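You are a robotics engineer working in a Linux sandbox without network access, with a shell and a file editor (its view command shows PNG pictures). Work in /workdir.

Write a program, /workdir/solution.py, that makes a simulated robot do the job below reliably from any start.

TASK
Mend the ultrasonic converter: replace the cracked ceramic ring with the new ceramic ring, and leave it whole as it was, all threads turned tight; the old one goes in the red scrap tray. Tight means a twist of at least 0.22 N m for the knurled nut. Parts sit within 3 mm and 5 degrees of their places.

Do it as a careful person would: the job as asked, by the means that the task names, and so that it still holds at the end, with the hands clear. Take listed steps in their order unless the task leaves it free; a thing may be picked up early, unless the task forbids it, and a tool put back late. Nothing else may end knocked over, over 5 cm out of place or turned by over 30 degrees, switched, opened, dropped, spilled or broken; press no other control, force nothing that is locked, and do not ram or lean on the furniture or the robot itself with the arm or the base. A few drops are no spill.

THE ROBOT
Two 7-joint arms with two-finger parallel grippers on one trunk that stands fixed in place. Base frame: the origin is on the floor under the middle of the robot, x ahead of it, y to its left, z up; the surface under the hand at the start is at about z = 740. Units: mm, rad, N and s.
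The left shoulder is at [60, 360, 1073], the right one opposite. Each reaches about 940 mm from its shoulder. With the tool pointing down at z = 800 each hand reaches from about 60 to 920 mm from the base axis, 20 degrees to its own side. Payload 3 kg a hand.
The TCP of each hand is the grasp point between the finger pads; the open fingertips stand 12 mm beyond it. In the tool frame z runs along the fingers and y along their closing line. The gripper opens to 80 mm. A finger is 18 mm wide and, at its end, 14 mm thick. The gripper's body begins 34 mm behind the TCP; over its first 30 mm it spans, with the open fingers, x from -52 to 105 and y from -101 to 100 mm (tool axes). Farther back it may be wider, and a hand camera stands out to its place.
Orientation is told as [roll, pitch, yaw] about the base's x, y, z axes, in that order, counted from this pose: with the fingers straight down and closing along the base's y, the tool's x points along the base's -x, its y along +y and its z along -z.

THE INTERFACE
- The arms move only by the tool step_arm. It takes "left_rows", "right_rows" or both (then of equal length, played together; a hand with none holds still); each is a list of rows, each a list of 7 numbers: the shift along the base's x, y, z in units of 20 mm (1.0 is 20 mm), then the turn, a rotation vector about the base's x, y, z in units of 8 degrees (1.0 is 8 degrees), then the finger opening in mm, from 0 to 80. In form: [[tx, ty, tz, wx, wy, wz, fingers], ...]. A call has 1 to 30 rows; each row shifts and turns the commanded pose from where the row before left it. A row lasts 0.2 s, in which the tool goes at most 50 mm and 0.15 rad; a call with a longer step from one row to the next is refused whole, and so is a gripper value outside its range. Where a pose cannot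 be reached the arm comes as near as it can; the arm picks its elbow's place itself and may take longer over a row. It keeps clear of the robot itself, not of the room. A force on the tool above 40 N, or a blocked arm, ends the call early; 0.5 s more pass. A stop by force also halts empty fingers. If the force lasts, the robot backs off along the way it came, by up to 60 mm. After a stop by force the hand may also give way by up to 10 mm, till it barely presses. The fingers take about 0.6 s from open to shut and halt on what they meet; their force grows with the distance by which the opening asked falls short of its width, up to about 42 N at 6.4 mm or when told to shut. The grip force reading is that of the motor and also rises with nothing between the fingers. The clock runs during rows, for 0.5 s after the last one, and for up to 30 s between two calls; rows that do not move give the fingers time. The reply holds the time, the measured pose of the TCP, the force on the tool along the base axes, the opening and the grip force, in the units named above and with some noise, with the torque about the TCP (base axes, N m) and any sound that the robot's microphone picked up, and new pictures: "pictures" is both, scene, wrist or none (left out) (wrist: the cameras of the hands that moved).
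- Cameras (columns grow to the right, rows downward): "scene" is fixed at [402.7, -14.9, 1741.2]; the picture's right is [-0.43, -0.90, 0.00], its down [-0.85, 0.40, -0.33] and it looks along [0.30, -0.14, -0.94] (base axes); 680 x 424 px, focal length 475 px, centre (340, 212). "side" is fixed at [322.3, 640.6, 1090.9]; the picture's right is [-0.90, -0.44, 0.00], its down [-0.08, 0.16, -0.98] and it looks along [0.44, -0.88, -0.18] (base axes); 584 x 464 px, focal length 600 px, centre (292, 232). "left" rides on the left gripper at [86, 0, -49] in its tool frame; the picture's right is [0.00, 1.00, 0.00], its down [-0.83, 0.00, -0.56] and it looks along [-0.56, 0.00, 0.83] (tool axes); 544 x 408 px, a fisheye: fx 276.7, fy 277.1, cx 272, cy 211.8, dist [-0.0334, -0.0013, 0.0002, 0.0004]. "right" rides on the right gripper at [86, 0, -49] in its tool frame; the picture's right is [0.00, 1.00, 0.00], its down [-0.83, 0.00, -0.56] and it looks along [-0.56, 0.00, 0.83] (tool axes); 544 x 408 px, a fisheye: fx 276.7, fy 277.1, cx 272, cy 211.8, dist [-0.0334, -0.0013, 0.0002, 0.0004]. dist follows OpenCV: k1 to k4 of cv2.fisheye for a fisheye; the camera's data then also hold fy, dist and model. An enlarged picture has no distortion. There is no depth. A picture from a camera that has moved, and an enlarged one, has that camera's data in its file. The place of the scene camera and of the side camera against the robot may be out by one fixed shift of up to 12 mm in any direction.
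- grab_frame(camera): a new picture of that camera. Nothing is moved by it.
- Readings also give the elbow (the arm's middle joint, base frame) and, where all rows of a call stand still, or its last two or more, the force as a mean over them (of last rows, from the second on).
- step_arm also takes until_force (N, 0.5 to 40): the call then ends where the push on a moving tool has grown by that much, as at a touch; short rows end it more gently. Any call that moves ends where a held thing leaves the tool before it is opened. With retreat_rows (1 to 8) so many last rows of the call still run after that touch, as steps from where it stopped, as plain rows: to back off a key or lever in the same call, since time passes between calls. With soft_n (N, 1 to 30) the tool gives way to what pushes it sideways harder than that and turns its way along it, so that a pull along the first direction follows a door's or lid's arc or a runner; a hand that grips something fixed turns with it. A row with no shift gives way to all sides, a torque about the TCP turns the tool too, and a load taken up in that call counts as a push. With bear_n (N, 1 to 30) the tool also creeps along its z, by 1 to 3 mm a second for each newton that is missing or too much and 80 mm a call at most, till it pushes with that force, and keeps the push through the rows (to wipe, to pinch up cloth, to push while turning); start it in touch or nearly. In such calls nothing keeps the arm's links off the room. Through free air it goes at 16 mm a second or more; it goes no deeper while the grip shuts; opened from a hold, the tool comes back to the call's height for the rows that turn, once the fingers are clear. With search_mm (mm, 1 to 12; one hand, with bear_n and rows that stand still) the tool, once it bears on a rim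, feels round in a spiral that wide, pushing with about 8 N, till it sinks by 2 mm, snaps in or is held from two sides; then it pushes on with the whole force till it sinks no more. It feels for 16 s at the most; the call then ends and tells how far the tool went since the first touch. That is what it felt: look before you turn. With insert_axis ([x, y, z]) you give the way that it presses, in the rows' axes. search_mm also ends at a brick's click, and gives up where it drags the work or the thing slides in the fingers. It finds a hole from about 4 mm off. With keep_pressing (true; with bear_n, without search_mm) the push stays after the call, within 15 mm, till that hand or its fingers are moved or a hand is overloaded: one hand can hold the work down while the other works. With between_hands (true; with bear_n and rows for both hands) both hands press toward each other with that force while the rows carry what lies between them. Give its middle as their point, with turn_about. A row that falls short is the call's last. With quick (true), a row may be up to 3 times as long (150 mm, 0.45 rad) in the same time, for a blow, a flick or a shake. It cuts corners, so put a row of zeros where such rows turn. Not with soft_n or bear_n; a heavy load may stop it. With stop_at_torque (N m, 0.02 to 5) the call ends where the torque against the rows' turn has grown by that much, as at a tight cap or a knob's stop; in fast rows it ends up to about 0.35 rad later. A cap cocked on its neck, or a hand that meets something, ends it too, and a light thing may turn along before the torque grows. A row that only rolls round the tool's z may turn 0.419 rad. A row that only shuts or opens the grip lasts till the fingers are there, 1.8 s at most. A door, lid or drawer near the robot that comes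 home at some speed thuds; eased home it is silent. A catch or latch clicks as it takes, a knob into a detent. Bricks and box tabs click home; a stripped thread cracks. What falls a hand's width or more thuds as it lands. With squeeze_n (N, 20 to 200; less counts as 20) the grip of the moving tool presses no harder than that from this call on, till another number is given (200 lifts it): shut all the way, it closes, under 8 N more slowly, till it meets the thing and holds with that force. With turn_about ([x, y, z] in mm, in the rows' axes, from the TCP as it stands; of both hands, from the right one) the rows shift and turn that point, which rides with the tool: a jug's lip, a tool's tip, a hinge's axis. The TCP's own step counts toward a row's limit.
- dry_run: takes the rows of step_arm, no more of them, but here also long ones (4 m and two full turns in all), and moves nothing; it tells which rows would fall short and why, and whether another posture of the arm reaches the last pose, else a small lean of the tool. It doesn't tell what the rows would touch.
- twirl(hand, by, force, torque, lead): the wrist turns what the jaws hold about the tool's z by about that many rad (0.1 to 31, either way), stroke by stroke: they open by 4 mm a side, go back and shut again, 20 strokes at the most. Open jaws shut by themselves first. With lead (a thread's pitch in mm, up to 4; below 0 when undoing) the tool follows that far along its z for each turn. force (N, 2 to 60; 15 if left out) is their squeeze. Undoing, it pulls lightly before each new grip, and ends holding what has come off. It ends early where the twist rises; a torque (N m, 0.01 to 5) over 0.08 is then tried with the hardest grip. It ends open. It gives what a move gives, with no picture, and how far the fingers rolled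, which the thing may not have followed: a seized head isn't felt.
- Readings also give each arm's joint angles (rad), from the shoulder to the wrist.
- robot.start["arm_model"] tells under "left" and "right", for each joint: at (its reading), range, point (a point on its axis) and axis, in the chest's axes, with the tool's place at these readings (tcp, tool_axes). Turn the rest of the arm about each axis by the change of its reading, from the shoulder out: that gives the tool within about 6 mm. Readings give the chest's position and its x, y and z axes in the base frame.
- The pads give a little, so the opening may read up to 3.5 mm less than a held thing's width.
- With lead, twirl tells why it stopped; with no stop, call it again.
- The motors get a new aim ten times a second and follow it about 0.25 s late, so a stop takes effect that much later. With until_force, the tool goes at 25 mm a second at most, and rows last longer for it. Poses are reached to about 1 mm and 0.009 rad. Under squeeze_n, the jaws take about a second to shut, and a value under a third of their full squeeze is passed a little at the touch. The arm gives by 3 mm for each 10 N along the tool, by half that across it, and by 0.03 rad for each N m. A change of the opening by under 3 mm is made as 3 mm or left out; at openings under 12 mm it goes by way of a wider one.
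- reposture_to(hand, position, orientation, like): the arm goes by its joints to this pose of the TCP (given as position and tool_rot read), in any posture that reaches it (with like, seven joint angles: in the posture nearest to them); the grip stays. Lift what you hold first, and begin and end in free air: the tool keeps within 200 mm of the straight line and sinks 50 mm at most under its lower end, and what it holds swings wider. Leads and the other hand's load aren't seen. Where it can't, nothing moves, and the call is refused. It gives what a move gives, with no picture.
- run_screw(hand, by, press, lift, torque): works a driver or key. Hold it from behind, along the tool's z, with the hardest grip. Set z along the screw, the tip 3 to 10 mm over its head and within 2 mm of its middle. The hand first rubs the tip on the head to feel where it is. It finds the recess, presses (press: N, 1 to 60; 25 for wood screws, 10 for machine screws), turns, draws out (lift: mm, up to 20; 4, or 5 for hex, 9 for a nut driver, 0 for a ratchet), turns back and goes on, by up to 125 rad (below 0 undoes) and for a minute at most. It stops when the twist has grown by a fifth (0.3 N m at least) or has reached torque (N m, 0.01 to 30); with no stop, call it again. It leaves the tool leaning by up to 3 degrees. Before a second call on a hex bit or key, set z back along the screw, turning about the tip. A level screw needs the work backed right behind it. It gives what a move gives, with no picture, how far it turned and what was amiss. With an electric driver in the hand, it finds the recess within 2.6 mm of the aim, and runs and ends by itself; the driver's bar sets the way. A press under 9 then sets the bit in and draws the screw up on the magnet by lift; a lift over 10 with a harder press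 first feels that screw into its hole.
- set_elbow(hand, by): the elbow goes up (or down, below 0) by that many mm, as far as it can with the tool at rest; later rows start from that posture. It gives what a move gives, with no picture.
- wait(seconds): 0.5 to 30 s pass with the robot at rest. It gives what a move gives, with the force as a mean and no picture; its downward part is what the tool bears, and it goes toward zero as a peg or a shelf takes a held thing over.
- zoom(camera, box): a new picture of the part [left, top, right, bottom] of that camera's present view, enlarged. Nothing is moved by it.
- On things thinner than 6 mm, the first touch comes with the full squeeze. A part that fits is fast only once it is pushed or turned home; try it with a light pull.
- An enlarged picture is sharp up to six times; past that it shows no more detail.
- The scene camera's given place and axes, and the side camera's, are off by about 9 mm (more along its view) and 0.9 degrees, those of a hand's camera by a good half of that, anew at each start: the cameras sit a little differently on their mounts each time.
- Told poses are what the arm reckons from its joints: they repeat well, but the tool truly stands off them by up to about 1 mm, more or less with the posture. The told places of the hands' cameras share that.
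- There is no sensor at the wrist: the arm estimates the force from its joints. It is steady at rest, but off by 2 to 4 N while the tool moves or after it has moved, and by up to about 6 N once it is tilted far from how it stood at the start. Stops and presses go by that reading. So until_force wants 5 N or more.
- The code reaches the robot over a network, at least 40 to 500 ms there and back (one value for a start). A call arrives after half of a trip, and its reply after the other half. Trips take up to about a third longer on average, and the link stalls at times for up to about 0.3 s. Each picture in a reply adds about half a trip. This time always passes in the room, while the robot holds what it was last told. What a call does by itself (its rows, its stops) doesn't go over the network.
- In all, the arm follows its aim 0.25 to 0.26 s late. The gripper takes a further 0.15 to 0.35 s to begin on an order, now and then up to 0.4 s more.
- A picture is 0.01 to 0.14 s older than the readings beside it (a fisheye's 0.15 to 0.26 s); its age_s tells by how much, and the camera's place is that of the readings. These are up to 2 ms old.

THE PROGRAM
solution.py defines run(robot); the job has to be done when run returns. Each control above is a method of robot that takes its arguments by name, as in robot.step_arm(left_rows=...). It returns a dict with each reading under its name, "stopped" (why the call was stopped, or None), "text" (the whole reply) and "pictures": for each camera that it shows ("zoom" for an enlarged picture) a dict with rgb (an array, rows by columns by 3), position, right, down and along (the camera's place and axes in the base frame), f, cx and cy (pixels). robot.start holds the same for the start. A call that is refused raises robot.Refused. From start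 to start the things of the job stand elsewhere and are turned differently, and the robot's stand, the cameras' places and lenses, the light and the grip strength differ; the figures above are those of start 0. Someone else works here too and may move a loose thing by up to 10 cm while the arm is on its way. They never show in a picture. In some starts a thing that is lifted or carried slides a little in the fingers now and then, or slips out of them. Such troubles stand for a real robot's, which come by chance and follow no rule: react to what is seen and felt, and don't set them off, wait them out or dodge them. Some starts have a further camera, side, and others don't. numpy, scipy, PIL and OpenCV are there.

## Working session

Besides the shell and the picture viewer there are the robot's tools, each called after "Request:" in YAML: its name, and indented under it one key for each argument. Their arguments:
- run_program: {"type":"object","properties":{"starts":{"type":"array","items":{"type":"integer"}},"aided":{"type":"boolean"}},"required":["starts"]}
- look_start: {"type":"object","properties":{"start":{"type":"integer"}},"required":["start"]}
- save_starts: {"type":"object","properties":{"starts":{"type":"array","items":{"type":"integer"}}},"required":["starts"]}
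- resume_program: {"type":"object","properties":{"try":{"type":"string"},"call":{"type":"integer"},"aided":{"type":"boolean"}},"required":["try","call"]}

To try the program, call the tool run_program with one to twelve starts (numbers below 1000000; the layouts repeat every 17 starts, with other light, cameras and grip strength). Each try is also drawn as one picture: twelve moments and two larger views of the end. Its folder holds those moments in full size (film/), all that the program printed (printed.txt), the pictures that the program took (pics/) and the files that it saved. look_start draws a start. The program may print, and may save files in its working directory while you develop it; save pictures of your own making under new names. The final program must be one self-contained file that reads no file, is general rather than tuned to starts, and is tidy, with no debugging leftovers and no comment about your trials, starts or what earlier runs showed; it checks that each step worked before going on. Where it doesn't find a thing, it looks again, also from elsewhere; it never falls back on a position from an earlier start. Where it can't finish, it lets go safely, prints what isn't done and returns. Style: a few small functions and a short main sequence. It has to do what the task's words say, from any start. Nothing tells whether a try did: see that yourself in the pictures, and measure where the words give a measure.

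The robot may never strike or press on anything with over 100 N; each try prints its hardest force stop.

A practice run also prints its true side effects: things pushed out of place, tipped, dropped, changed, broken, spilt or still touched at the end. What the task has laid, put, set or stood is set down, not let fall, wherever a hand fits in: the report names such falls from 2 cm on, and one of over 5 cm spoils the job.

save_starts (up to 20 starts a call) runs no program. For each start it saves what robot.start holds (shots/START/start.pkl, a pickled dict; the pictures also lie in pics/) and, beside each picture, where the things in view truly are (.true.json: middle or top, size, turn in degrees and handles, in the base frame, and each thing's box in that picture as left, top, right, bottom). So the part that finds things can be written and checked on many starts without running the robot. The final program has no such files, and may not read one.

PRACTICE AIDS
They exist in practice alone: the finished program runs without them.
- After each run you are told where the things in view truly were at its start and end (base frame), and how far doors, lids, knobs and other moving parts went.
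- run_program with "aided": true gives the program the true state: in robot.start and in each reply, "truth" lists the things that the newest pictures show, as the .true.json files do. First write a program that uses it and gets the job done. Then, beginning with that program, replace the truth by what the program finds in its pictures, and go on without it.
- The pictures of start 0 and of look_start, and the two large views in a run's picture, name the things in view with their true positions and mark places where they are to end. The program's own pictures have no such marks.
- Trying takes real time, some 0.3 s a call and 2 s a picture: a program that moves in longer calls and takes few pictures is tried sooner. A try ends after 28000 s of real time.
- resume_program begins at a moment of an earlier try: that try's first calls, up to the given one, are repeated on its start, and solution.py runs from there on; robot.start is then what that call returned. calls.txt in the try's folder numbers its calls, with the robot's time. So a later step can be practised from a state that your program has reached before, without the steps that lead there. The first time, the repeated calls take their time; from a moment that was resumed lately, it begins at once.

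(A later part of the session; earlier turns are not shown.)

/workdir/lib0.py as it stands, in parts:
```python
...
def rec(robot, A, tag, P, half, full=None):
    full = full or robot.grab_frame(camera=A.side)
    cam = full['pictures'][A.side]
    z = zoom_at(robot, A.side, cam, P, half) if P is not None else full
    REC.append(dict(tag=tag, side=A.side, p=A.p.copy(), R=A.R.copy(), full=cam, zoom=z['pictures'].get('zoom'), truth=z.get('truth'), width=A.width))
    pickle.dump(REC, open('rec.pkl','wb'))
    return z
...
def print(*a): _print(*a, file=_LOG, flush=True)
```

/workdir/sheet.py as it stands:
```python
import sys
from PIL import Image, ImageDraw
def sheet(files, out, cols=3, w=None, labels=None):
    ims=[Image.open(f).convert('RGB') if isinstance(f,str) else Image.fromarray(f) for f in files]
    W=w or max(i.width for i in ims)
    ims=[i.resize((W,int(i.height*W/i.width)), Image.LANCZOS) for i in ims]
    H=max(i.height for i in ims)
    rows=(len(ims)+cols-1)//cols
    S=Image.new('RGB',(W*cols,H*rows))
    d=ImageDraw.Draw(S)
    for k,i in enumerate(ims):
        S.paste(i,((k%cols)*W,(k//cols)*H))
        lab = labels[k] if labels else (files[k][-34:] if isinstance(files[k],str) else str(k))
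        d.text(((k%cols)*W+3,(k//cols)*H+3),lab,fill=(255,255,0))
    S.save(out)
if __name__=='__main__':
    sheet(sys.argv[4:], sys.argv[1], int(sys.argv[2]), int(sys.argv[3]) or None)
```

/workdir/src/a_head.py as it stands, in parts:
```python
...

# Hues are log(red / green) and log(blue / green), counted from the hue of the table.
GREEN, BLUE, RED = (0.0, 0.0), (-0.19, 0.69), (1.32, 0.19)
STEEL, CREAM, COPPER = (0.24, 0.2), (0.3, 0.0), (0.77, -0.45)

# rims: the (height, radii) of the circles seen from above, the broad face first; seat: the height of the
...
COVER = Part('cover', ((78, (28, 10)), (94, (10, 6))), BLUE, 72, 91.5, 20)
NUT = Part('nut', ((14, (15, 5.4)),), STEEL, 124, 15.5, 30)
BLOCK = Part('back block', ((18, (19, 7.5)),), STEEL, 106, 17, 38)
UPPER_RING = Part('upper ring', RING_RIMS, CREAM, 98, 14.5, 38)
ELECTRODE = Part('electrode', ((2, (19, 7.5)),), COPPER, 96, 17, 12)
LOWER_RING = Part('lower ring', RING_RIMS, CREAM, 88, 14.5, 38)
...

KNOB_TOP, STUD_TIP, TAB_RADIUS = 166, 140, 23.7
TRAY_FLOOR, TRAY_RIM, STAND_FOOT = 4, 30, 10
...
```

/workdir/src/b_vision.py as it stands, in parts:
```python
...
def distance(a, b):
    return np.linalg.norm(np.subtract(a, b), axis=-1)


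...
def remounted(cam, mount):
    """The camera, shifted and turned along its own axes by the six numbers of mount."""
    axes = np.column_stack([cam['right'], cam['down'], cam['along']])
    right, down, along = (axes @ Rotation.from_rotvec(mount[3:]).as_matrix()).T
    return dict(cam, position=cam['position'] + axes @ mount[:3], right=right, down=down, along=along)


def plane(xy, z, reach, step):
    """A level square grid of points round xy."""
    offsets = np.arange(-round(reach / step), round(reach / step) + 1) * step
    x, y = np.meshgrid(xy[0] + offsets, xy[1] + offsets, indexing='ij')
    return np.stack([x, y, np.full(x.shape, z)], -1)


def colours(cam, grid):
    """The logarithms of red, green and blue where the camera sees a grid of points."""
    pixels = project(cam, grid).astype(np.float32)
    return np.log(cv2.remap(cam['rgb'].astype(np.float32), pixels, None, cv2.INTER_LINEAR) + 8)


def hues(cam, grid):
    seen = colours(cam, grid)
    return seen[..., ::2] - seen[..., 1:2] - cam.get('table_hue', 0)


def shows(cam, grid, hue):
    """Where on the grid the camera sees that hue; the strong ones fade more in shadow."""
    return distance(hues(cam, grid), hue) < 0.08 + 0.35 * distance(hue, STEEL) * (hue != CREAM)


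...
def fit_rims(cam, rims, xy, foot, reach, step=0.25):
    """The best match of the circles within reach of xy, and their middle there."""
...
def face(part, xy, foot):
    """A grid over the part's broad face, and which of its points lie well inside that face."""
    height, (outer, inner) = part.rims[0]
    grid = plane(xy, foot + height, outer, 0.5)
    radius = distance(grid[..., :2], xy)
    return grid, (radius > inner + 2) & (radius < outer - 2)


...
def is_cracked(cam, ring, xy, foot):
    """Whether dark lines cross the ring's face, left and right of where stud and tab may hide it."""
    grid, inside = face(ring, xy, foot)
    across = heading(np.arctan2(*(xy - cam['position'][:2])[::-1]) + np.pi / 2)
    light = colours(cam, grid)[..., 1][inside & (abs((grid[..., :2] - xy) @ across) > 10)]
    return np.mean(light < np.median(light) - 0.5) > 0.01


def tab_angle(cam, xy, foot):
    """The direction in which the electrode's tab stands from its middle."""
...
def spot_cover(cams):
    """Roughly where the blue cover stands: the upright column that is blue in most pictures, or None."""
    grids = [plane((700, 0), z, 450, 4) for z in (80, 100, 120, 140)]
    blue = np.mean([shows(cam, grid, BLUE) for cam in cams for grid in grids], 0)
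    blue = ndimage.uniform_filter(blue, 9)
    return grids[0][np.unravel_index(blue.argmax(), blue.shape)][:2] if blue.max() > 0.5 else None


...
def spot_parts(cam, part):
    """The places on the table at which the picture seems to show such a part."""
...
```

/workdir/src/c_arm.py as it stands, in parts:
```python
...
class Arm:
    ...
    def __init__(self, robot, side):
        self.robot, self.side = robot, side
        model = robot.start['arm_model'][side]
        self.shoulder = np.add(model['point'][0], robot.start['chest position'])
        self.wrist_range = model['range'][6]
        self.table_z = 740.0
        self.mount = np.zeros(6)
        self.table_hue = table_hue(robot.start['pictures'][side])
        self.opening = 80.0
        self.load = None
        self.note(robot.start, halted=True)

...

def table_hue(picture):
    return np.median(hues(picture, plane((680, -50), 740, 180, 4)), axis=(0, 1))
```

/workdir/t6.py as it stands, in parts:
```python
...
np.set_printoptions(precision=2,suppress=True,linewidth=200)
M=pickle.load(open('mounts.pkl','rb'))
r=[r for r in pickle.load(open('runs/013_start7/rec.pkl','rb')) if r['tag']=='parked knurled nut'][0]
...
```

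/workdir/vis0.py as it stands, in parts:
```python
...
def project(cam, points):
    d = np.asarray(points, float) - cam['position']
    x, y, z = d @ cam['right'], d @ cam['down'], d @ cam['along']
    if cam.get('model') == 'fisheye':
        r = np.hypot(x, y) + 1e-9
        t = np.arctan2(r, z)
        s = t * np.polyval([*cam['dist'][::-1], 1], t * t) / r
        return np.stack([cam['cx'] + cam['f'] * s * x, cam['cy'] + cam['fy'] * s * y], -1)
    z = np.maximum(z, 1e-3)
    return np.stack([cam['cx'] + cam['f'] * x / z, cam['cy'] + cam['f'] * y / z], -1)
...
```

View /workdir/v/a.png

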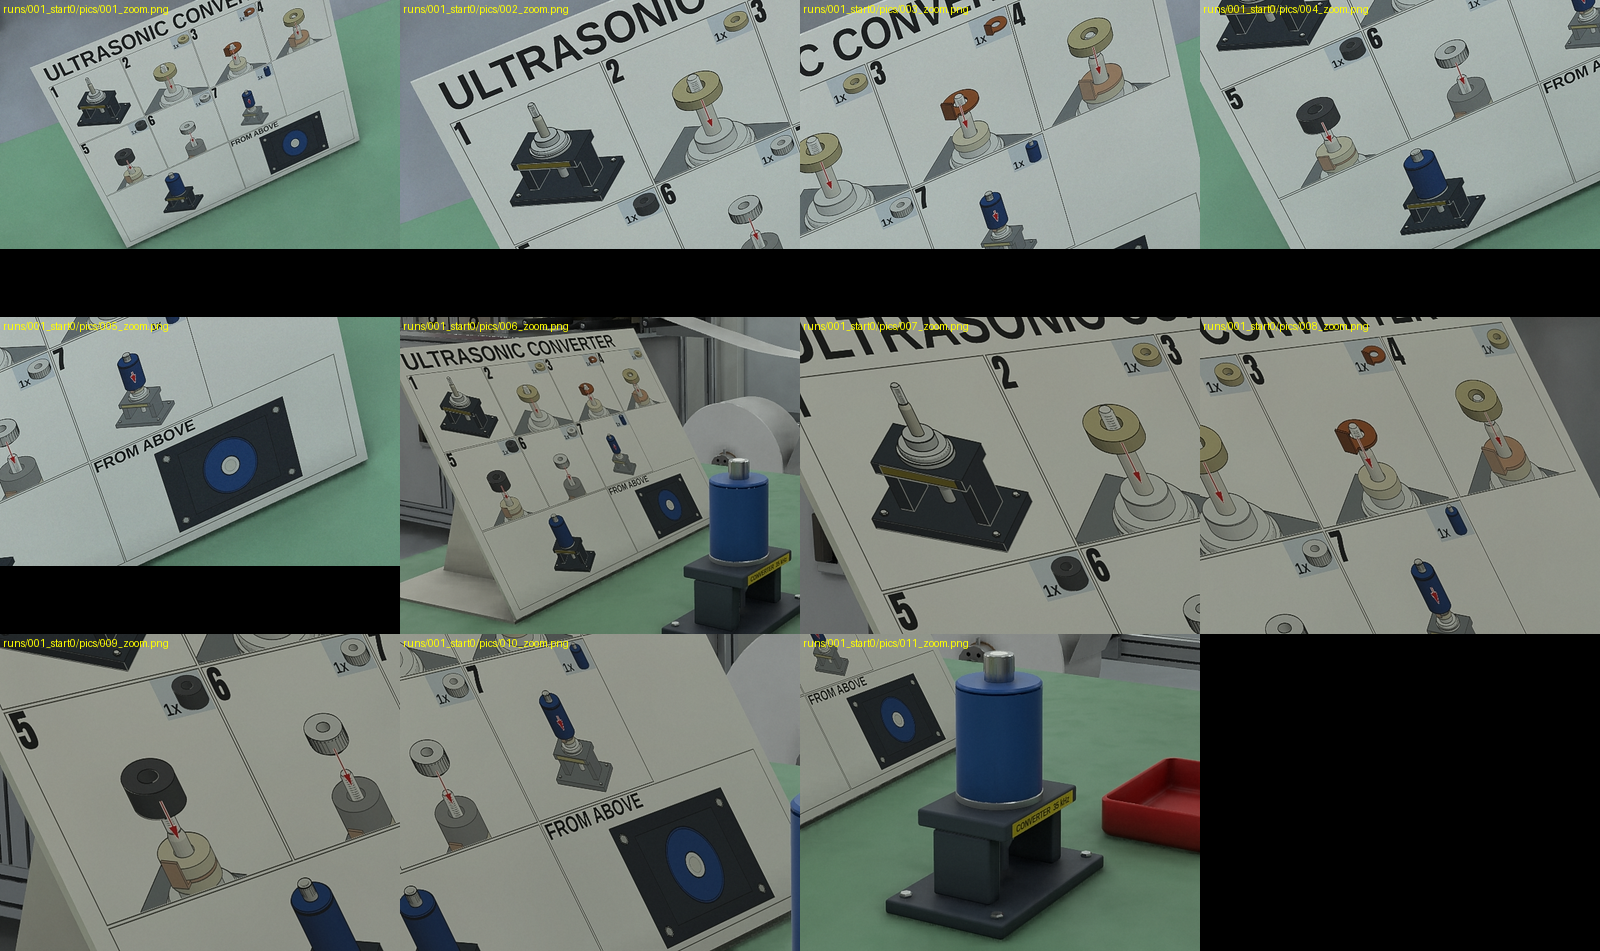

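```bash
cd /workdir && cat > load.py <<'E'
import pickle, json, glob, time
for f in ('a_head','b_vision','c_arm'):
    exec(compile(open(f'src/{f}.py').read(), f, 'exec'))
from sheet import sheet
MOUNTS=pickle.load(open('mounts.pkl','rb'))
def start_of(n): return pickle.load(open(f'shots/{n}/start.pkl','rb'))
def mk(pic, mount, hue):
    return remounted(dict(pic, position=np.subtract(pic['position'],[0,0,740]), table_hue=hue), mount)
E
cat > t7.py <<'E'
exec(open('load.py').read())
for n in range(17):
    s=start_of(n)
    tr=json.load(open(glob.glob(f'shots/{n}/pics/*scene.true.json')[0]))
    cams=[mk(p,np.zeros(6),table_hue(p)) for k,p in s['pictures'].items()]
    t=time.time(); xy=spot_cover(cams)
    true=[x for x in (tr if isinstance(tr,list) else tr['things']) if 'cover' in x['name']][0]['centre'][:2]
    print(n,list(s['pictures']),xy,true,round(time.time()-t,2), [np.round(c['table_hue'],2) for c in cams])
E
python3 t7.py; sed -n 1,200p vis0.py
```

```text
0 ['scene', 'right', 'left', 'side'] [764 -64] [770.0, -60.0] 0.07 [array([-0.32, -0.16], dtype=float32), array([-0.3 , -0.19], dtype=float32), array([-0.31, -0.18], dtype=float32), array([-0.26, -0.19], dtype=float32)]
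1 ['scene', 'right', 'left', 'side'] [764 -64] [770.0, -60.0] 0.07 [array([-0.23, -0.24], dtype=float32), array([-0.25, -0.22], dtype=float32), array([-0.2 , -0.22], dtype=float32), array([-0.21, -0.18], dtype=float32)]
2 ['scene', 'right', 'left', 'side'] [764 -60] [770.0, -60.0] 0.07 [array([-0.25, -0.21], dtype=float32), array([-0.28, -0.21], dtype=float32), array([-0.23, -0.2 ], dtype=float32), array([-0.24, -0.16], dtype=float32)]
3 ['scene', 'right', 'left', 'side'] [760   0] [770.0, -10.0] 0.07 [array([-0.29, -0.16], dtype=float32), array([-0.32, -0.17], dtype=float32), array([-0.27, -0.17], dtype=float32), array([-0.26, -0.16], dtype=float32)]
4 ['scene', 'right', 'left', 'side'] [ 772 -156] [770.0, -160.0] 0.07 [array([-0.26, -0.25], dtype=float32), array([-0.24, -0.27], dtype=float32), array([-0.26, -0.22], dtype=float32), array([-0.17, -0.25], dtype=float32)]
5 ['scene', 'right', 'left', 'side'] [764 -68] [770.0, -60.0] 0.07 [array([-0.24, -0.23], dtype=float32), array([-0.29, -0.2 ], dtype=float32), array([-0.27, -0.2 ], dtype=float32), array([-0.25, -0.19], dtype=float32)]
6 ['scene', 'right', 'left', 'side'] [764 -64] [770.0, -60.0] 0.07 [array([-0.28, -0.22], dtype=float32), array([-0.26, -0.21], dtype=float32), array([-0.19, -0.19], dtype=float32), array([-0.22, -0.15], dtype=float32)]
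7 ['scene', 'right', 'left', 'side'] [764 -12] [770.0, -10.0] 0.07 [array([-0.25, -0.21], dtype=float32), array([-0.27, -0.21], dtype=float32), array([-0.24, -0.21], dtype=float32), array([-0.21, -0.21], dtype=float32)]
8 ['scene', 'right', 'left', 'side'] [772 -48] [770.0, -60.0] 0.07 [array([-0.29, -0.19], dtype=float32), array([-0.25, -0.22], dtype=float32), array([-0.27, -0.21], dtype=float32), array([-0.24, -0.15], dtype=float32)]
9 ['scene', 'right', 'left', 'side'] [772  -8] [770.0, -10.0] 0.07 [array([-0.27, -0.21], dtype=float32), array([-0.28, -0.19], dtype=float32), array([-0.28, -0.18], dtype=float32), array([-0.32, -0.14], dtype=float32)]
10 ['scene', 'right', 'left', 'side'] [760 -16] [770.0, -10.0] 0.07 [array([-0.26, -0.2 ], dtype=float32), array([-0.26, -0.21], dtype=float32), array([-0.11, -0.28], dtype=float32), array([-0.22, -0.18], dtype=float32)]
11 ['scene', 'right', 'left', 'side'] [760 -68] [770.0, -60.0] 0.07 [array([-0.24, -0.26], dtype=float32), array([-0.26, -0.24], dtype=float32), array([-0.24, -0.24], dtype=float32), array([-0.23, -0.26], dtype=float32)]
12 ['scene', 'right', 'left', 'side'] [756 -56] [770.0, -60.0] 0.07 [array([-0.21, -0.23], dtype=float32), array([-0.22, -0.23], dtype=float32), array([-0.17, -0.25], dtype=float32), array([-0.17, -0.23], dtype=float32)]
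13 ['scene', 'right', 'left', 'side'] [756 -64] [770.0, -60.0] 0.07 [array([-0.08, -0.3 ], dtype=float32), array([-0.27, -0.18], dtype=float32), array([-0.23, -0.19], dtype=float32), array([-0.23, -0.19], dtype=float32)]
14 ['scene', 'right', 'left', 'side'] [764 -56] [770.0, -60.0] 0.07 [array([-0.2 , -0.23], dtype=float32), array([-0.25, -0.21], dtype=float32), array([-0.22, -0.22], dtype=float32), array([-0.25, -0.16], dtype=float32)]
15 ['scene', 'right', 'left', 'side'] [764 -60] [770.0, -60.0] 0.07 [array([-0.26, -0.19], dtype=float32), array([-0.23, -0.19], dtype=float32), array([-0.25, -0.18], dtype=float32), array([-0.2 , -0.19], dtype=float32)]
16 ['scene', 'right', 'left', 'side'] [768 -60] [770.0, -60.0] 0.07 [array([-0.22, -0.24], dtype=float32), array([-0.25, -0.22], dtype=float32), array([-0.27, -0.18], dtype=float32), array([-0.23, -0.17], dtype=float32)]
import numpy as np, cv2, pickle
from scipy.optimize import least_squares
from scipy.spatial.transform import Rotation
def project(cam, points):
    d = np.asarray(points, float) - cam['position']
    x, y, z = d @ cam['right'], d @ cam['down'], d @ cam['along']
    if cam.get('model') == 'fisheye':
        r = np.hypot(x, y) + 1e-9
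        t = np.arctan2(r, z)
        s = t * np.polyval([*cam['dist'][::-1], 1], t * t) / r
        return np.stack([cam['cx'] + cam['f'] * s * x, cam['cy'] + cam['fy'] * s * y], -1)
    z = np.maximum(z, 1e-3)
    return np.stack([cam['cx'] + cam['f'] * x / z, cam['cy'] + cam['f'] * y / z], -1)
def corrected(cam, mount):
    axes = np.column_stack([cam['right'], cam['down'], cam['along']])
    right, down, along = (axes @ Rotation.from_rotvec(mount[3:]).as_matrix()).T
    return dict(cam, position=cam['position'] + axes @ mount[:3], right=right, down=down, along=along)
def plane(xy, z, half, res):
    steps = np.arange(-round(half / res), round(half / res) + 1) * res
    x, y = np.meshgrid(xy[0] + steps, xy[1] + steps, indexing='ij')
    return np.stack([x, y, np.full_like(x, z)], -1)
def sample(cam, points):
    uv = project(cam, points).astype(np.float32)
    return cv2.remap(cam['rgb'].astype(np.float32), uv[..., 0], uv[..., 1], cv2.INTER_LINEAR, borderMode=cv2.BORDER_REPLICATE)
def rim_map(cam, xy, z, radii, reach, res):
    pad = int(max(radii) / res) + 6
    n = round(reach / res)
    view = np.log(cv2.GaussianBlur(sample(cam, plane(xy, z, (n + pad) * res, res)), (0, 0), 1.2) + 20)
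    gx, gy = np.gradient(view, axis=(0, 1))
    xx, yy, xy2 = (gx * gx).sum(2), (gy * gy).sum(2), 2 * (gx * gy).sum(2)
    size = xx + yy + 0.025 ** 2
    x, y = np.mgrid[-pad:pad + 1, -pad:pad + 1]
    band = sum(np.exp(-0.5 * (np.hypot(x, y) - r / res) ** 2) / np.sqrt(r) for r in radii)
    band, angle = band / band.sum(), 2 * np.arctan2(y, x)
    score = cv2.filter2D((xx - yy) / size, -1, band * np.cos(angle)) + cv2.filter2D(xy2 / size, -1, band * np.sin(angle))
    return score[pad:-pad, pad:-pad]
def peak(score, xy, res):
    i, j = np.unravel_index(score.argmax(), score.shape)
    near = np.maximum(score - 0.8 * score[i, j], 0) + 1e-12
    x, y = np.indices(score.shape)
    near *= np.hypot(x - i, y - j) < 4
    at = np.array([(near * x).sum(), (near * y).sum()]) / near.sum()
    return np.asarray(xy) + (at - len(score) // 2) * res, score[i, j]
def find_rims(cam, rims, xy, reach, res=0.25):
    return peak(np.mean([rim_map(cam, xy, z, radii, reach, res) for z, radii in rims], 0), xy, res)
def calibrate(views, rims, xy, z):
    mount, xy = np.zeros(6), np.array(xy, float)
    for reach, res in ((22, 0.5), (5, 0.25), (2, 0.2)):
        found = [find_rims(corrected(v, mount), rims, xy, reach, res) for v in views]
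        seen = [project(corrected(v, mount), [*f[0], z]) for v, f in zip(views, found)]
        def misfit(q):
            off = [(project(corrected(v, q[:6]), [*q[6:], z]) - uv) / v['f'] * np.linalg.norm(v['position'] - [*xy, z]) / 0.2 for v, uv in zip(views, seen)]
            return np.concatenate([*off, q[:3] / 4, q[3:6] / 0.008])
        fit = least_squares(misfit, [*mount, *xy], loss='soft_l1', x_scale=[1,1,1,.01,.01,.01,1,1])
        mount, xy = fit.x[:6], fit.x[6:]
    return mount, xy, fit.fun[:-6]*0.2, [f[1] for f in found]
```

```bash
cd /workdir && python3 - <<'E'
import re
p='src/a_head.py'; s=open(p).read()
s=s.replace('''# Hues are log(red / green) and log(blue / green), counted from the hue of the table.
GREEN, BLUE, RED = (0.0, 0.0), (-0.19, 0.69), (1.32, 0.19)
STEEL, CREAM, COPPER = (0.24, 0.2), (0.3, 0.0), (0.77, -0.45)
''','''# Hues are log(red / green) and log(blue / green), counted from the hue of the table, and a tolerance.
GREEN, BLUE, RED = (0.0, 0.0, 0.13), (-0.19, 0.69, 0.3), (1.32, 0.19, 0.55)
STEEL, CREAM, COPPER = (0.24, 0.21, 0.12), (0.3, -0.01, 0.11), (0.77, -0.45, 0.35)
''')
open(p,'w').write(s)
p='src/b_vision.py'; s=open(p).read()
s=s.replace('''    """Where on the grid the camera sees that hue; the strong ones fade more in shadow."""
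    return distance(hues(cam, grid), hue) < 0.08 + 0.35 * distance(hue, STEEL) * (hue != CREAM)
''','''    return distance(hues(cam, grid), hue[:2]) < hue[2]


def table_hue(picture):
    """The hue of the green table as this camera renders it."""
    seen = hues(picture, plane((680, -50), TABLE_Z, 250, 4))
    return np.median(seen[(seen[..., 0] < -0.1) & (seen[..., 1] < -0.05)], axis=0)
''')
open(p,'w').write(s)
p='src/c_arm.py'; s=open(p).read()
s=s[:s.index('\n\ndef table_hue')]
s=s.replace('self.table_z = 740.0','self.table_z = TABLE_Z')
open(p,'w').write(s)
p='src/a_head.py'; s=open(p).read()
s=s.replace("KNOB_TOP, STUD_TIP","TABLE_Z = 740.0                 # in the base frame, until a touch tells it better\nKNOB_TOP, STUD_TIP")
open(p,'w').write(s)
E
cat > t8.py <<'E'
exec(open('load.py').read())
NAMES={'knurled nut':NUT,'steel back block':BLOCK,'ceramic ring':UPPER_RING,'cracked ceramic ring':LOWER_RING,'copper electrode':ELECTRODE,'converter cover':COVER}
for run in sorted(glob.glob('runs/013_*'))+['runs/014_start0']:
    n=int(run.split('start')[1])
    try: rec=pickle.load(open(run+'/rec.pkl','rb'))
    except: continue
    s=start_of(n); mount=MOUNTS.get(n,np.zeros(6))
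    hue=table_hue(s['pictures']['right'])
    print(run,'hue',hue.round(2),'cal' if n in MOUNTS else '', 'per picture',np.round(np.ptp([table_hue(r['full']) for r in rec],axis=0),2), np.round(np.median([table_hue(r['full']) for r in rec],axis=0),2))
    if n not in MOUNTS: continue
    for r in rec:
        kind,_,name=r['tag'].partition(' ')
        if kind not in('stack','parked','table') or name not in NAMES: continue
        part=NAMES[name]; cam=mk(r['zoom'],mount,hue); full=mk(r['full'],mount,hue)
        ts=[t for t in r['truth'] if t['name']==name]
        if not ts: continue
        t=min(ts,key=lambda t:distance(t['centre'][:2],r['p'][:2]) - 0.1*t['centre'][2])
        xy=np.array(t['centre'][:2]); foot=t['foot_top_z'][0]-740
        if part==ELECTRODE: xy=xy+[2.8,0]
        sc,f=fit_rims(cam,part.rims,xy,foot,6)
        g,ins=face(part,f,foot)
        fr=shows(cam,g,part.hue)[ins].mean(); h=np.median(hues(cam,g)[ins],0); br=np.median(colours(cam,g)[ins][:,1])
        extra=''
        if part==ELECTRODE: extra='tab %.1f true %s'%(np.degrees(tab_angle(cam,f,foot)),t['yaw'])
        if part.hue==CREAM: extra='cracked %s'%is_cracked(cam,part,f,foot)
        if kind!='stack':
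            t0=time.time(); sp=spot_parts(full,part); extra+=' spot %s %.1fs'%([np.round(x).tolist() for x in sp],time.time()-t0)
        print('  %-30s foot %3d score %.2f err %s hue frac %.2f %s br %.2f %s'%(r['tag'],foot,sc,np.round(f-xy,1),fr,h.round(2),br,extra))
E
python3 t8.py
```

```text
runs/013_start0 hue [-0.3 -0.2]  per picture [0.02 0.01] [-0.3  -0.19]
runs/013_start1 hue [-0.25 -0.23] cal per picture [0.06 0.02] [-0.25 -0.23]
  table ceramic ring             foot   0 score 0.13 err [-4.3  5.7] hue frac 0.41 [ 0.1  -0.02] br 4.98 cracked True spot [[765.0, 136.0]] 0.2s
  parked ceramic ring            foot   0 score 0.15 err [-5.9 -4.8] hue frac 0.93 [ 0.33 -0.01] br 5.36 cracked False spot [[590.0, 155.0]] 0.1s
  parked converter cover         foot  73 score 0.00 err [-5.6 -5.6] hue frac 0.00 [0.25 0.23] br 2.08  spot [] 0.2s
  stack ceramic ring             foot   0 score 0.00 err [-5.6 -5.6] hue frac 0.00 [0.25 0.23] br 2.08 cracked False
  parked ceramic ring            foot   0 score 0.00 err [-5.6 -5.6] hue frac 0.00 [0.25 0.23] br 2.08 cracked False spot [] 0.2s
runs/013_start11 hue [-0.26 -0.24] cal per picture [0.03 0.02] [-0.26 -0.24]
  table ceramic ring             foot   0 score 0.20 err [-4.6 -4. ] hue frac 0.66 [ 0.25 -0.04] br 4.44 cracked True spot [[779.0, 114.0]] 0.2s
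  parked ceramic ring            foot   0 score 0.20 err [-3.8 -1.2] hue frac 0.71 [ 0.26 -0.04] br 4.51 cracked True spot [[608.0, 160.0]] 0.2s
  parked converter cover         foot  73 score 0.00 err [-5.6 -5.6] hue frac 0.00 [0.26 0.24] br 2.08  spot [] 0.3s
  stack ceramic ring             foot   0 score 0.00 err [-5.6 -5.6] hue frac 0.00 [0.26 0.24] br 2.08 cracked False
  parked ceramic ring            foot   0 score 0.00 err [-5.6 -5.6] hue frac 0.00 [0.26 0.24] br 2.08 cracked False spot [] 0.2s
runs/013_start13 hue [-0.28 -0.19] cal per picture [0.02 0.01] [-0.27 -0.18]
  parked converter cover         foot   0 score 0.58 err [-0.1 -1.3] hue frac 0.80 [-0.18  0.7 ] br 4.55  spot [[767.0, -460.0]] 0.3s
  stack knurled nut              foot 124 score 0.73 err [-0.3 -0.7] hue frac 1.00 [0.25 0.2 ] br 5.54 
  parked knurled nut             foot   0 score 0.92 err [-0.5 -1.4] hue frac 1.00 [0.25 0.19] br 5.21  spot [[608.0, -181.0]] 0.1s
  stack steel back block         foot 106 score 0.64 err [-0.3 -0.8] hue frac 0.99 [0.23 0.25] br 4.41 
  parked steel back block        foot   0 score 0.90 err [-0.1 -1.1] hue frac 1.00 [0.23 0.25] br 4.61  spot [[509.0, -344.0], [608.0, -261.0], [657.0, -238.0], [659.0, -275.0], [659.0, -252.0]] 0.1s
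  stack ceramic ring             foot  98 score 0.70 err [-0.3 -0.8] hue frac 0.83 [0.31 0.01] br 5.35 cracked False
  parked ceramic ring            foot   2 score 0.92 err [ 0.1 -1. ] hue frac 1.00 [0.31 0.02] br 5.39 cracked False spot [[610.0, -341.0]] 0.2s
  stack copper electrode         foot   0 score 0.00 err [-5.6 -5.6] hue frac 0.00 [0.28 0.19] br 2.08 tab 0.0 true -180.0
runs/013_start14 hue [-0.25 -0.22]  per picture [0.02 0.01] [-0.25 -0.21]
runs/013_start2 hue [-0.28 -0.22] cal per picture [0.05 0.02] [-0.28 -0.22]
  table ceramic ring             foot   0 score 0.49 err [1.4 0. ] hue frac 1.00 [0.34 0.01] br 5.23 cracked False spot [[740.0, 91.0]] 0.2s
  parked ceramic ring            foot   0 score 0.48 err [ 2.5 -0.2] hue frac 1.00 [0.34 0.02] br 5.29 cracked False spot [[603.0, 160.0]] 0.2s
  parked converter cover         foot   0 score 0.61 err [ 0.  -0.2] hue frac 0.81 [-0.19  0.7 ] br 4.42  spot [[766.0, -462.0]] 0.3s
  stack knurled nut              foot 124 score 0.67 err [-0.8 -0.4] hue frac 1.00 [0.26 0.21] br 5.26 
  parked knurled nut             foot   0 score 0.92 err [-0.4 -0.2] hue frac 1.00 [0.26 0.2 ] br 4.93  spot [[609.0, -182.0]] 0.1s
  stack steel back block         foot 106 score 0.63 err [-0.4 -0.6] hue frac 1.00 [0.24 0.24] br 4.32 
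  parked steel back block        foot   0 score 0.90 err [-0.8 -0.4] hue frac 1.00 [0.24 0.24] br 4.56  spot [[602.0, -189.0], [607.0, -262.0], [656.0, -239.0], [658.0, -253.0]] 0.2s
  stack ceramic ring             foot  98 score 0.69 err [-0.8 -0.6] hue frac 0.84 [0.31 0.01] br 5.13 cracked False
  parked ceramic ring            foot   0 score 0.97 err [ 0.2 -0.1] hue frac 1.00 [0.31 0.01] br 5.22 cracked False spot [[609.0, -341.0]] 0.2s
  stack copper electrode         foot  96 score 0.61 err [-1.2  0.2] hue frac 0.81 [ 0.79 -0.44] br 4.36 tab 190.2 true -170.0
runs/013_start3 hue [-0.32 -0.17] cal per picture [0.05 0.02] [-0.32 -0.17]
  table ceramic ring             foot   0 score 0.34 err [-5.7  3.3] hue frac 0.99 [ 0.34 -0.02] br 5.34 cracked False spot [[664.0, 183.0]] 0.2s
  parked ceramic ring            foot   0 score 0.34 err [-5.7  3. ] hue frac 0.99 [ 0.34 -0.02] br 5.24 cracked False spot [[596.0, 163.0]] 0.1s
  parked converter cover         foot   0 score 0.59 err [-0.  -0.2] hue frac 0.80 [-0.17  0.68] br 4.42  spot [[768.0, -409.0]] 0.3s
  stack knurled nut              foot 124 score 0.66 err [-0.5 -0.2] hue frac 1.00 [0.27 0.16] br 5.36 
  parked knurled nut             foot   0 score 0.91 err [-0.4 -0. ] hue frac 1.00 [0.27 0.15] br 5.04  spot [[607.0, -129.0]] 0.2s
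  stack steel back block         foot 106 score 0.65 err [-0.4 -0.3] hue frac 0.99 [0.25 0.19] br 4.26 
  parked steel back block        foot   0 score 0.90 err [-0.4  0.6] hue frac 1.00 [0.25 0.2 ] br 4.46  spot [[602.0, -136.0], [609.0, -211.0], [656.0, -188.0], [658.0, -201.0]] 0.2s
  stack ceramic ring             foot  98 score 0.69 err [-0.4 -0.4] hue frac 0.84 [ 0.31 -0.  ] br 5.19 cracked False
  parked ceramic ring            foot   0 score 0.98 err [-0.1 -0.3] hue frac 1.00 [ 0.32 -0.  ] br 5.21 cracked False spot [[609.0, -289.0]] 0.2s
  stack copper electrode         foot  96 score 0.61 err [-0.3 -0.4] hue frac 0.81 [ 0.79 -0.48] br 4.36 tab 180.0 true 180.0
runs/013_start5 hue [-0.3 -0.2] cal per picture [0.03 0.02] [-0.29 -0.2 ]
  table ceramic ring             foot   0 score 0.42 err [-5.4  5.6] hue frac 1.00 [ 0.33 -0.01] br 5.15 cracked False spot [[736.0, 98.0]] 0.2s
  parked ceramic ring            foot   0 score 0.41 err [-4.6  4.5] hue frac 1.00 [ 0.33 -0.  ] br 5.09 cracked False spot [[596.0, 165.0]] 0.1s
  parked converter cover         foot   0 score 0.56 err [ 0.4 -0.6] hue frac 0.80 [-0.18  0.7 ] br 4.31  spot [[769.0, -460.0]] 0.3s
  stack knurled nut              foot 124 score 0.73 err [ 0.8 -0.7] hue frac 1.00 [0.27 0.21] br 5.38 
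  parked knurled nut             foot   0 score 0.93 err [ 0.2 -0.6] hue frac 1.00 [0.26 0.2 ] br 5.13  spot [[610.0, -181.0]] 0.1s
  stack steel back block         foot 106 score 0.63 err [ 0.5 -0.8] hue frac 1.00 [0.24 0.24] br 4.35 
  parked steel back block        foot   0 score 0.87 err [-0.1 -0.3] hue frac 1.00 [0.25 0.25] br 4.44  spot [[603.0, -187.0], [609.0, -261.0], [657.0, -238.0], [658.0, -252.0]] 0.2s
  stack ceramic ring             foot  98 score 0.66 err [ 0.7 -0.6] hue frac 0.84 [ 0.32 -0.  ] br 5.07 cracked False
  parked ceramic ring            foot   2 score 0.93 err [ 0.6 -0.1] hue frac 1.00 [0.32 0.01] br 5.14 cracked False spot [[611.0, -340.0]] 0.2s
  stack copper electrode         foot   0 score 0.00 err [-5.6 -5.6] hue frac 0.00 [0.3 0.2] br 2.08 tab 0.0 true -180.0
runs/013_start6 hue [-0.27 -0.22] cal per picture [0.08 0.01] [-0.26 -0.21]
  table ceramic ring             foot   0 score 0.46 err [5.7 0.8] hue frac 1.00 [ 0.35 -0.  ] br 5.30 cracked False spot [[702.0, 145.0]] 0.2s
  parked ceramic ring            foot   0 score 0.43 err [5.9 1. ] hue frac 1.00 [ 0.35 -0.  ] br 5.34 cracked False spot [[607.0, 160.0]] 0.2s
  parked converter cover         foot   0 score 0.56 err [ 0.7 -1.3] hue frac 0.81 [-0.17  0.67] br 4.56  spot [[769.0, -461.0]] 0.3s
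  stack knurled nut              foot 124 score 0.69 err [ 0.7 -1.2] hue frac 1.00 [0.25 0.2 ] br 5.48 
  parked knurled nut             foot   0 score 0.87 err [ 1.3 -0.7] hue frac 1.00 [0.24 0.19] br 5.14  spot [[610.0, -182.0]] 0.1s
  stack steel back block         foot 106 score 0.62 err [ 0.8 -1.1] hue frac 0.99 [0.22 0.23] br 4.42 
  parked steel back block        foot   0 score 0.87 err [ 1.2 -0.3] hue frac 1.00 [0.22 0.24] br 4.61  spot [[603.0, -188.0], [610.0, -261.0]] 0.2s
  stack ceramic ring             foot  98 score 0.68 err [ 0.3 -1.4] hue frac 0.84 [0.29 0.  ] br 5.21 cracked False
  parked ceramic ring            foot   0 score 0.93 err [ 0.4 -1.1] hue frac 1.00 [0.29 0.  ] br 5.30 cracked False spot [[610.0, -341.0]] 0.1s
  stack copper electrode         foot  96 score 0.61 err [ 0.7 -0.8] hue frac 0.81 [ 0.76 -0.44] br 4.61 tab 180.5 true 180.0
runs/013_start7 hue [-0.28 -0.22] cal per picture [0.04 0.02] [-0.27 -0.21]
  table ceramic ring             foot   0 score 0.49 err [-4.2  2.5] hue frac 0.99 [ 0.33 -0.01] br 5.24 cracked True spot [[773.0, 214.0]] 0.2s
  parked ceramic ring            foot   0 score 0.47 err [-4.5  2.3] hue frac 0.99 [ 0.33 -0.  ] br 5.18 cracked True spot [[596.0, 162.0]] 0.1s
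  parked converter cover         foot   0 score 0.55 err [-1.3 -1.4] hue frac 0.80 [-0.18  0.7 ] br 4.37  spot [[768.0, -410.0]] 0.3s
  stack knurled nut              foot 124 score 0.76 err [-0.3 -1.4] hue frac 1.00 [0.26 0.21] br 5.49 
  parked knurled nut             foot   0 score 0.08 err [-3.4 -2.1] hue frac 1.00 [0.28 0.22] br 2.08  spot [[604.0, -91.0]] 0.2s
  stack steel back block         foot 106 score 0.62 err [-0.4 -1.6] hue frac 1.00 [0.24 0.24] br 4.34 
  parked steel back block        foot   0 score 0.92 err [-0.8 -0.9] hue frac 1.00 [0.24 0.24] br 4.57  spot [[609.0, -211.0], [657.0, -189.0], [658.0, -227.0], [659.0, -203.0]] 0.2s
  stack ceramic ring             foot  98 score 0.69 err [-0.5 -1.7] hue frac 0.83 [0.31 0.01] br 5.09 cracked False
  parked ceramic ring            foot   0 score 0.97 err [-0.1 -0.6] hue frac 1.00 [0.31 0.01] br 5.20 cracked False spot [[608.0, -291.0]] 0.2s
  stack copper electrode         foot  96 score 0.57 err [-1.  -1.4] hue frac 0.81 [ 0.78 -0.43] br 4.42 tab 172.5 true 173.0
runs/013_start8 hue [-0.26 -0.22]  per picture [0.04 0.03] [-0.25 -0.22]
runs/013_start9 hue [-0.29 -0.19] cal per picture [0.02 0.02] [-0.28 -0.19]
  table ceramic ring             foot   0 score 0.36 err [3.6 5.7] hue frac 1.00 [0.3 0. ] br 5.04 cracked False spot [[655.0, 216.0]] 0.2s
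  parked ceramic ring            foot   0 score 0.34 err [4.1 5.8] hue frac 1.00 [ 0.3 -0. ] br 5.04 cracked False spot [[605.0, 166.0]] 0.2s
  parked converter cover         foot   0 score 0.61 err [1.2 0.2] hue frac 0.81 [-0.18  0.68] br 4.25  spot [[769.0, -410.0]] 0.3s
  stack knurled nut              foot 124 score 0.70 err [0.3 0.1] hue frac 1.00 [0.26 0.2 ] br 5.16 
  parked knurled nut             foot   0 score 0.91 err [1.4 0.7] hue frac 1.00 [0.26 0.19] br 4.78  spot [[611.0, -131.0]] 0.1s
  stack steel back block         foot 106 score 0.65 err [0.9 0. ] hue frac 1.00 [0.24 0.23] br 4.22 
  parked steel back block        foot   0 score 0.90 err [0.7 0.2] hue frac 1.00 [0.24 0.24] br 4.23  spot [[606.0, -137.0], [609.0, -210.0], [657.0, -188.0]] 0.2s
  stack ceramic ring             foot  98 score 0.68 err [ 0.6 -0. ] hue frac 0.84 [ 0.31 -0.01] br 4.97 cracked False
  parked ceramic ring            foot   0 score 0.98 err [1.3 0.2] hue frac 1.00 [ 0.31 -0.  ] br 5.03 cracked False spot [[610.0, -290.0]] 0.2s
  stack copper electrode         foot  96 score 0.61 err [0.5 0.4] hue frac 0.81 [ 0.78 -0.44] br 4.29 tab 180.2 true -180.0
runs/014_start0 hue [-0.3 -0.2]  per picture [0.03 0.02] [-0.3  -0.19]
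```

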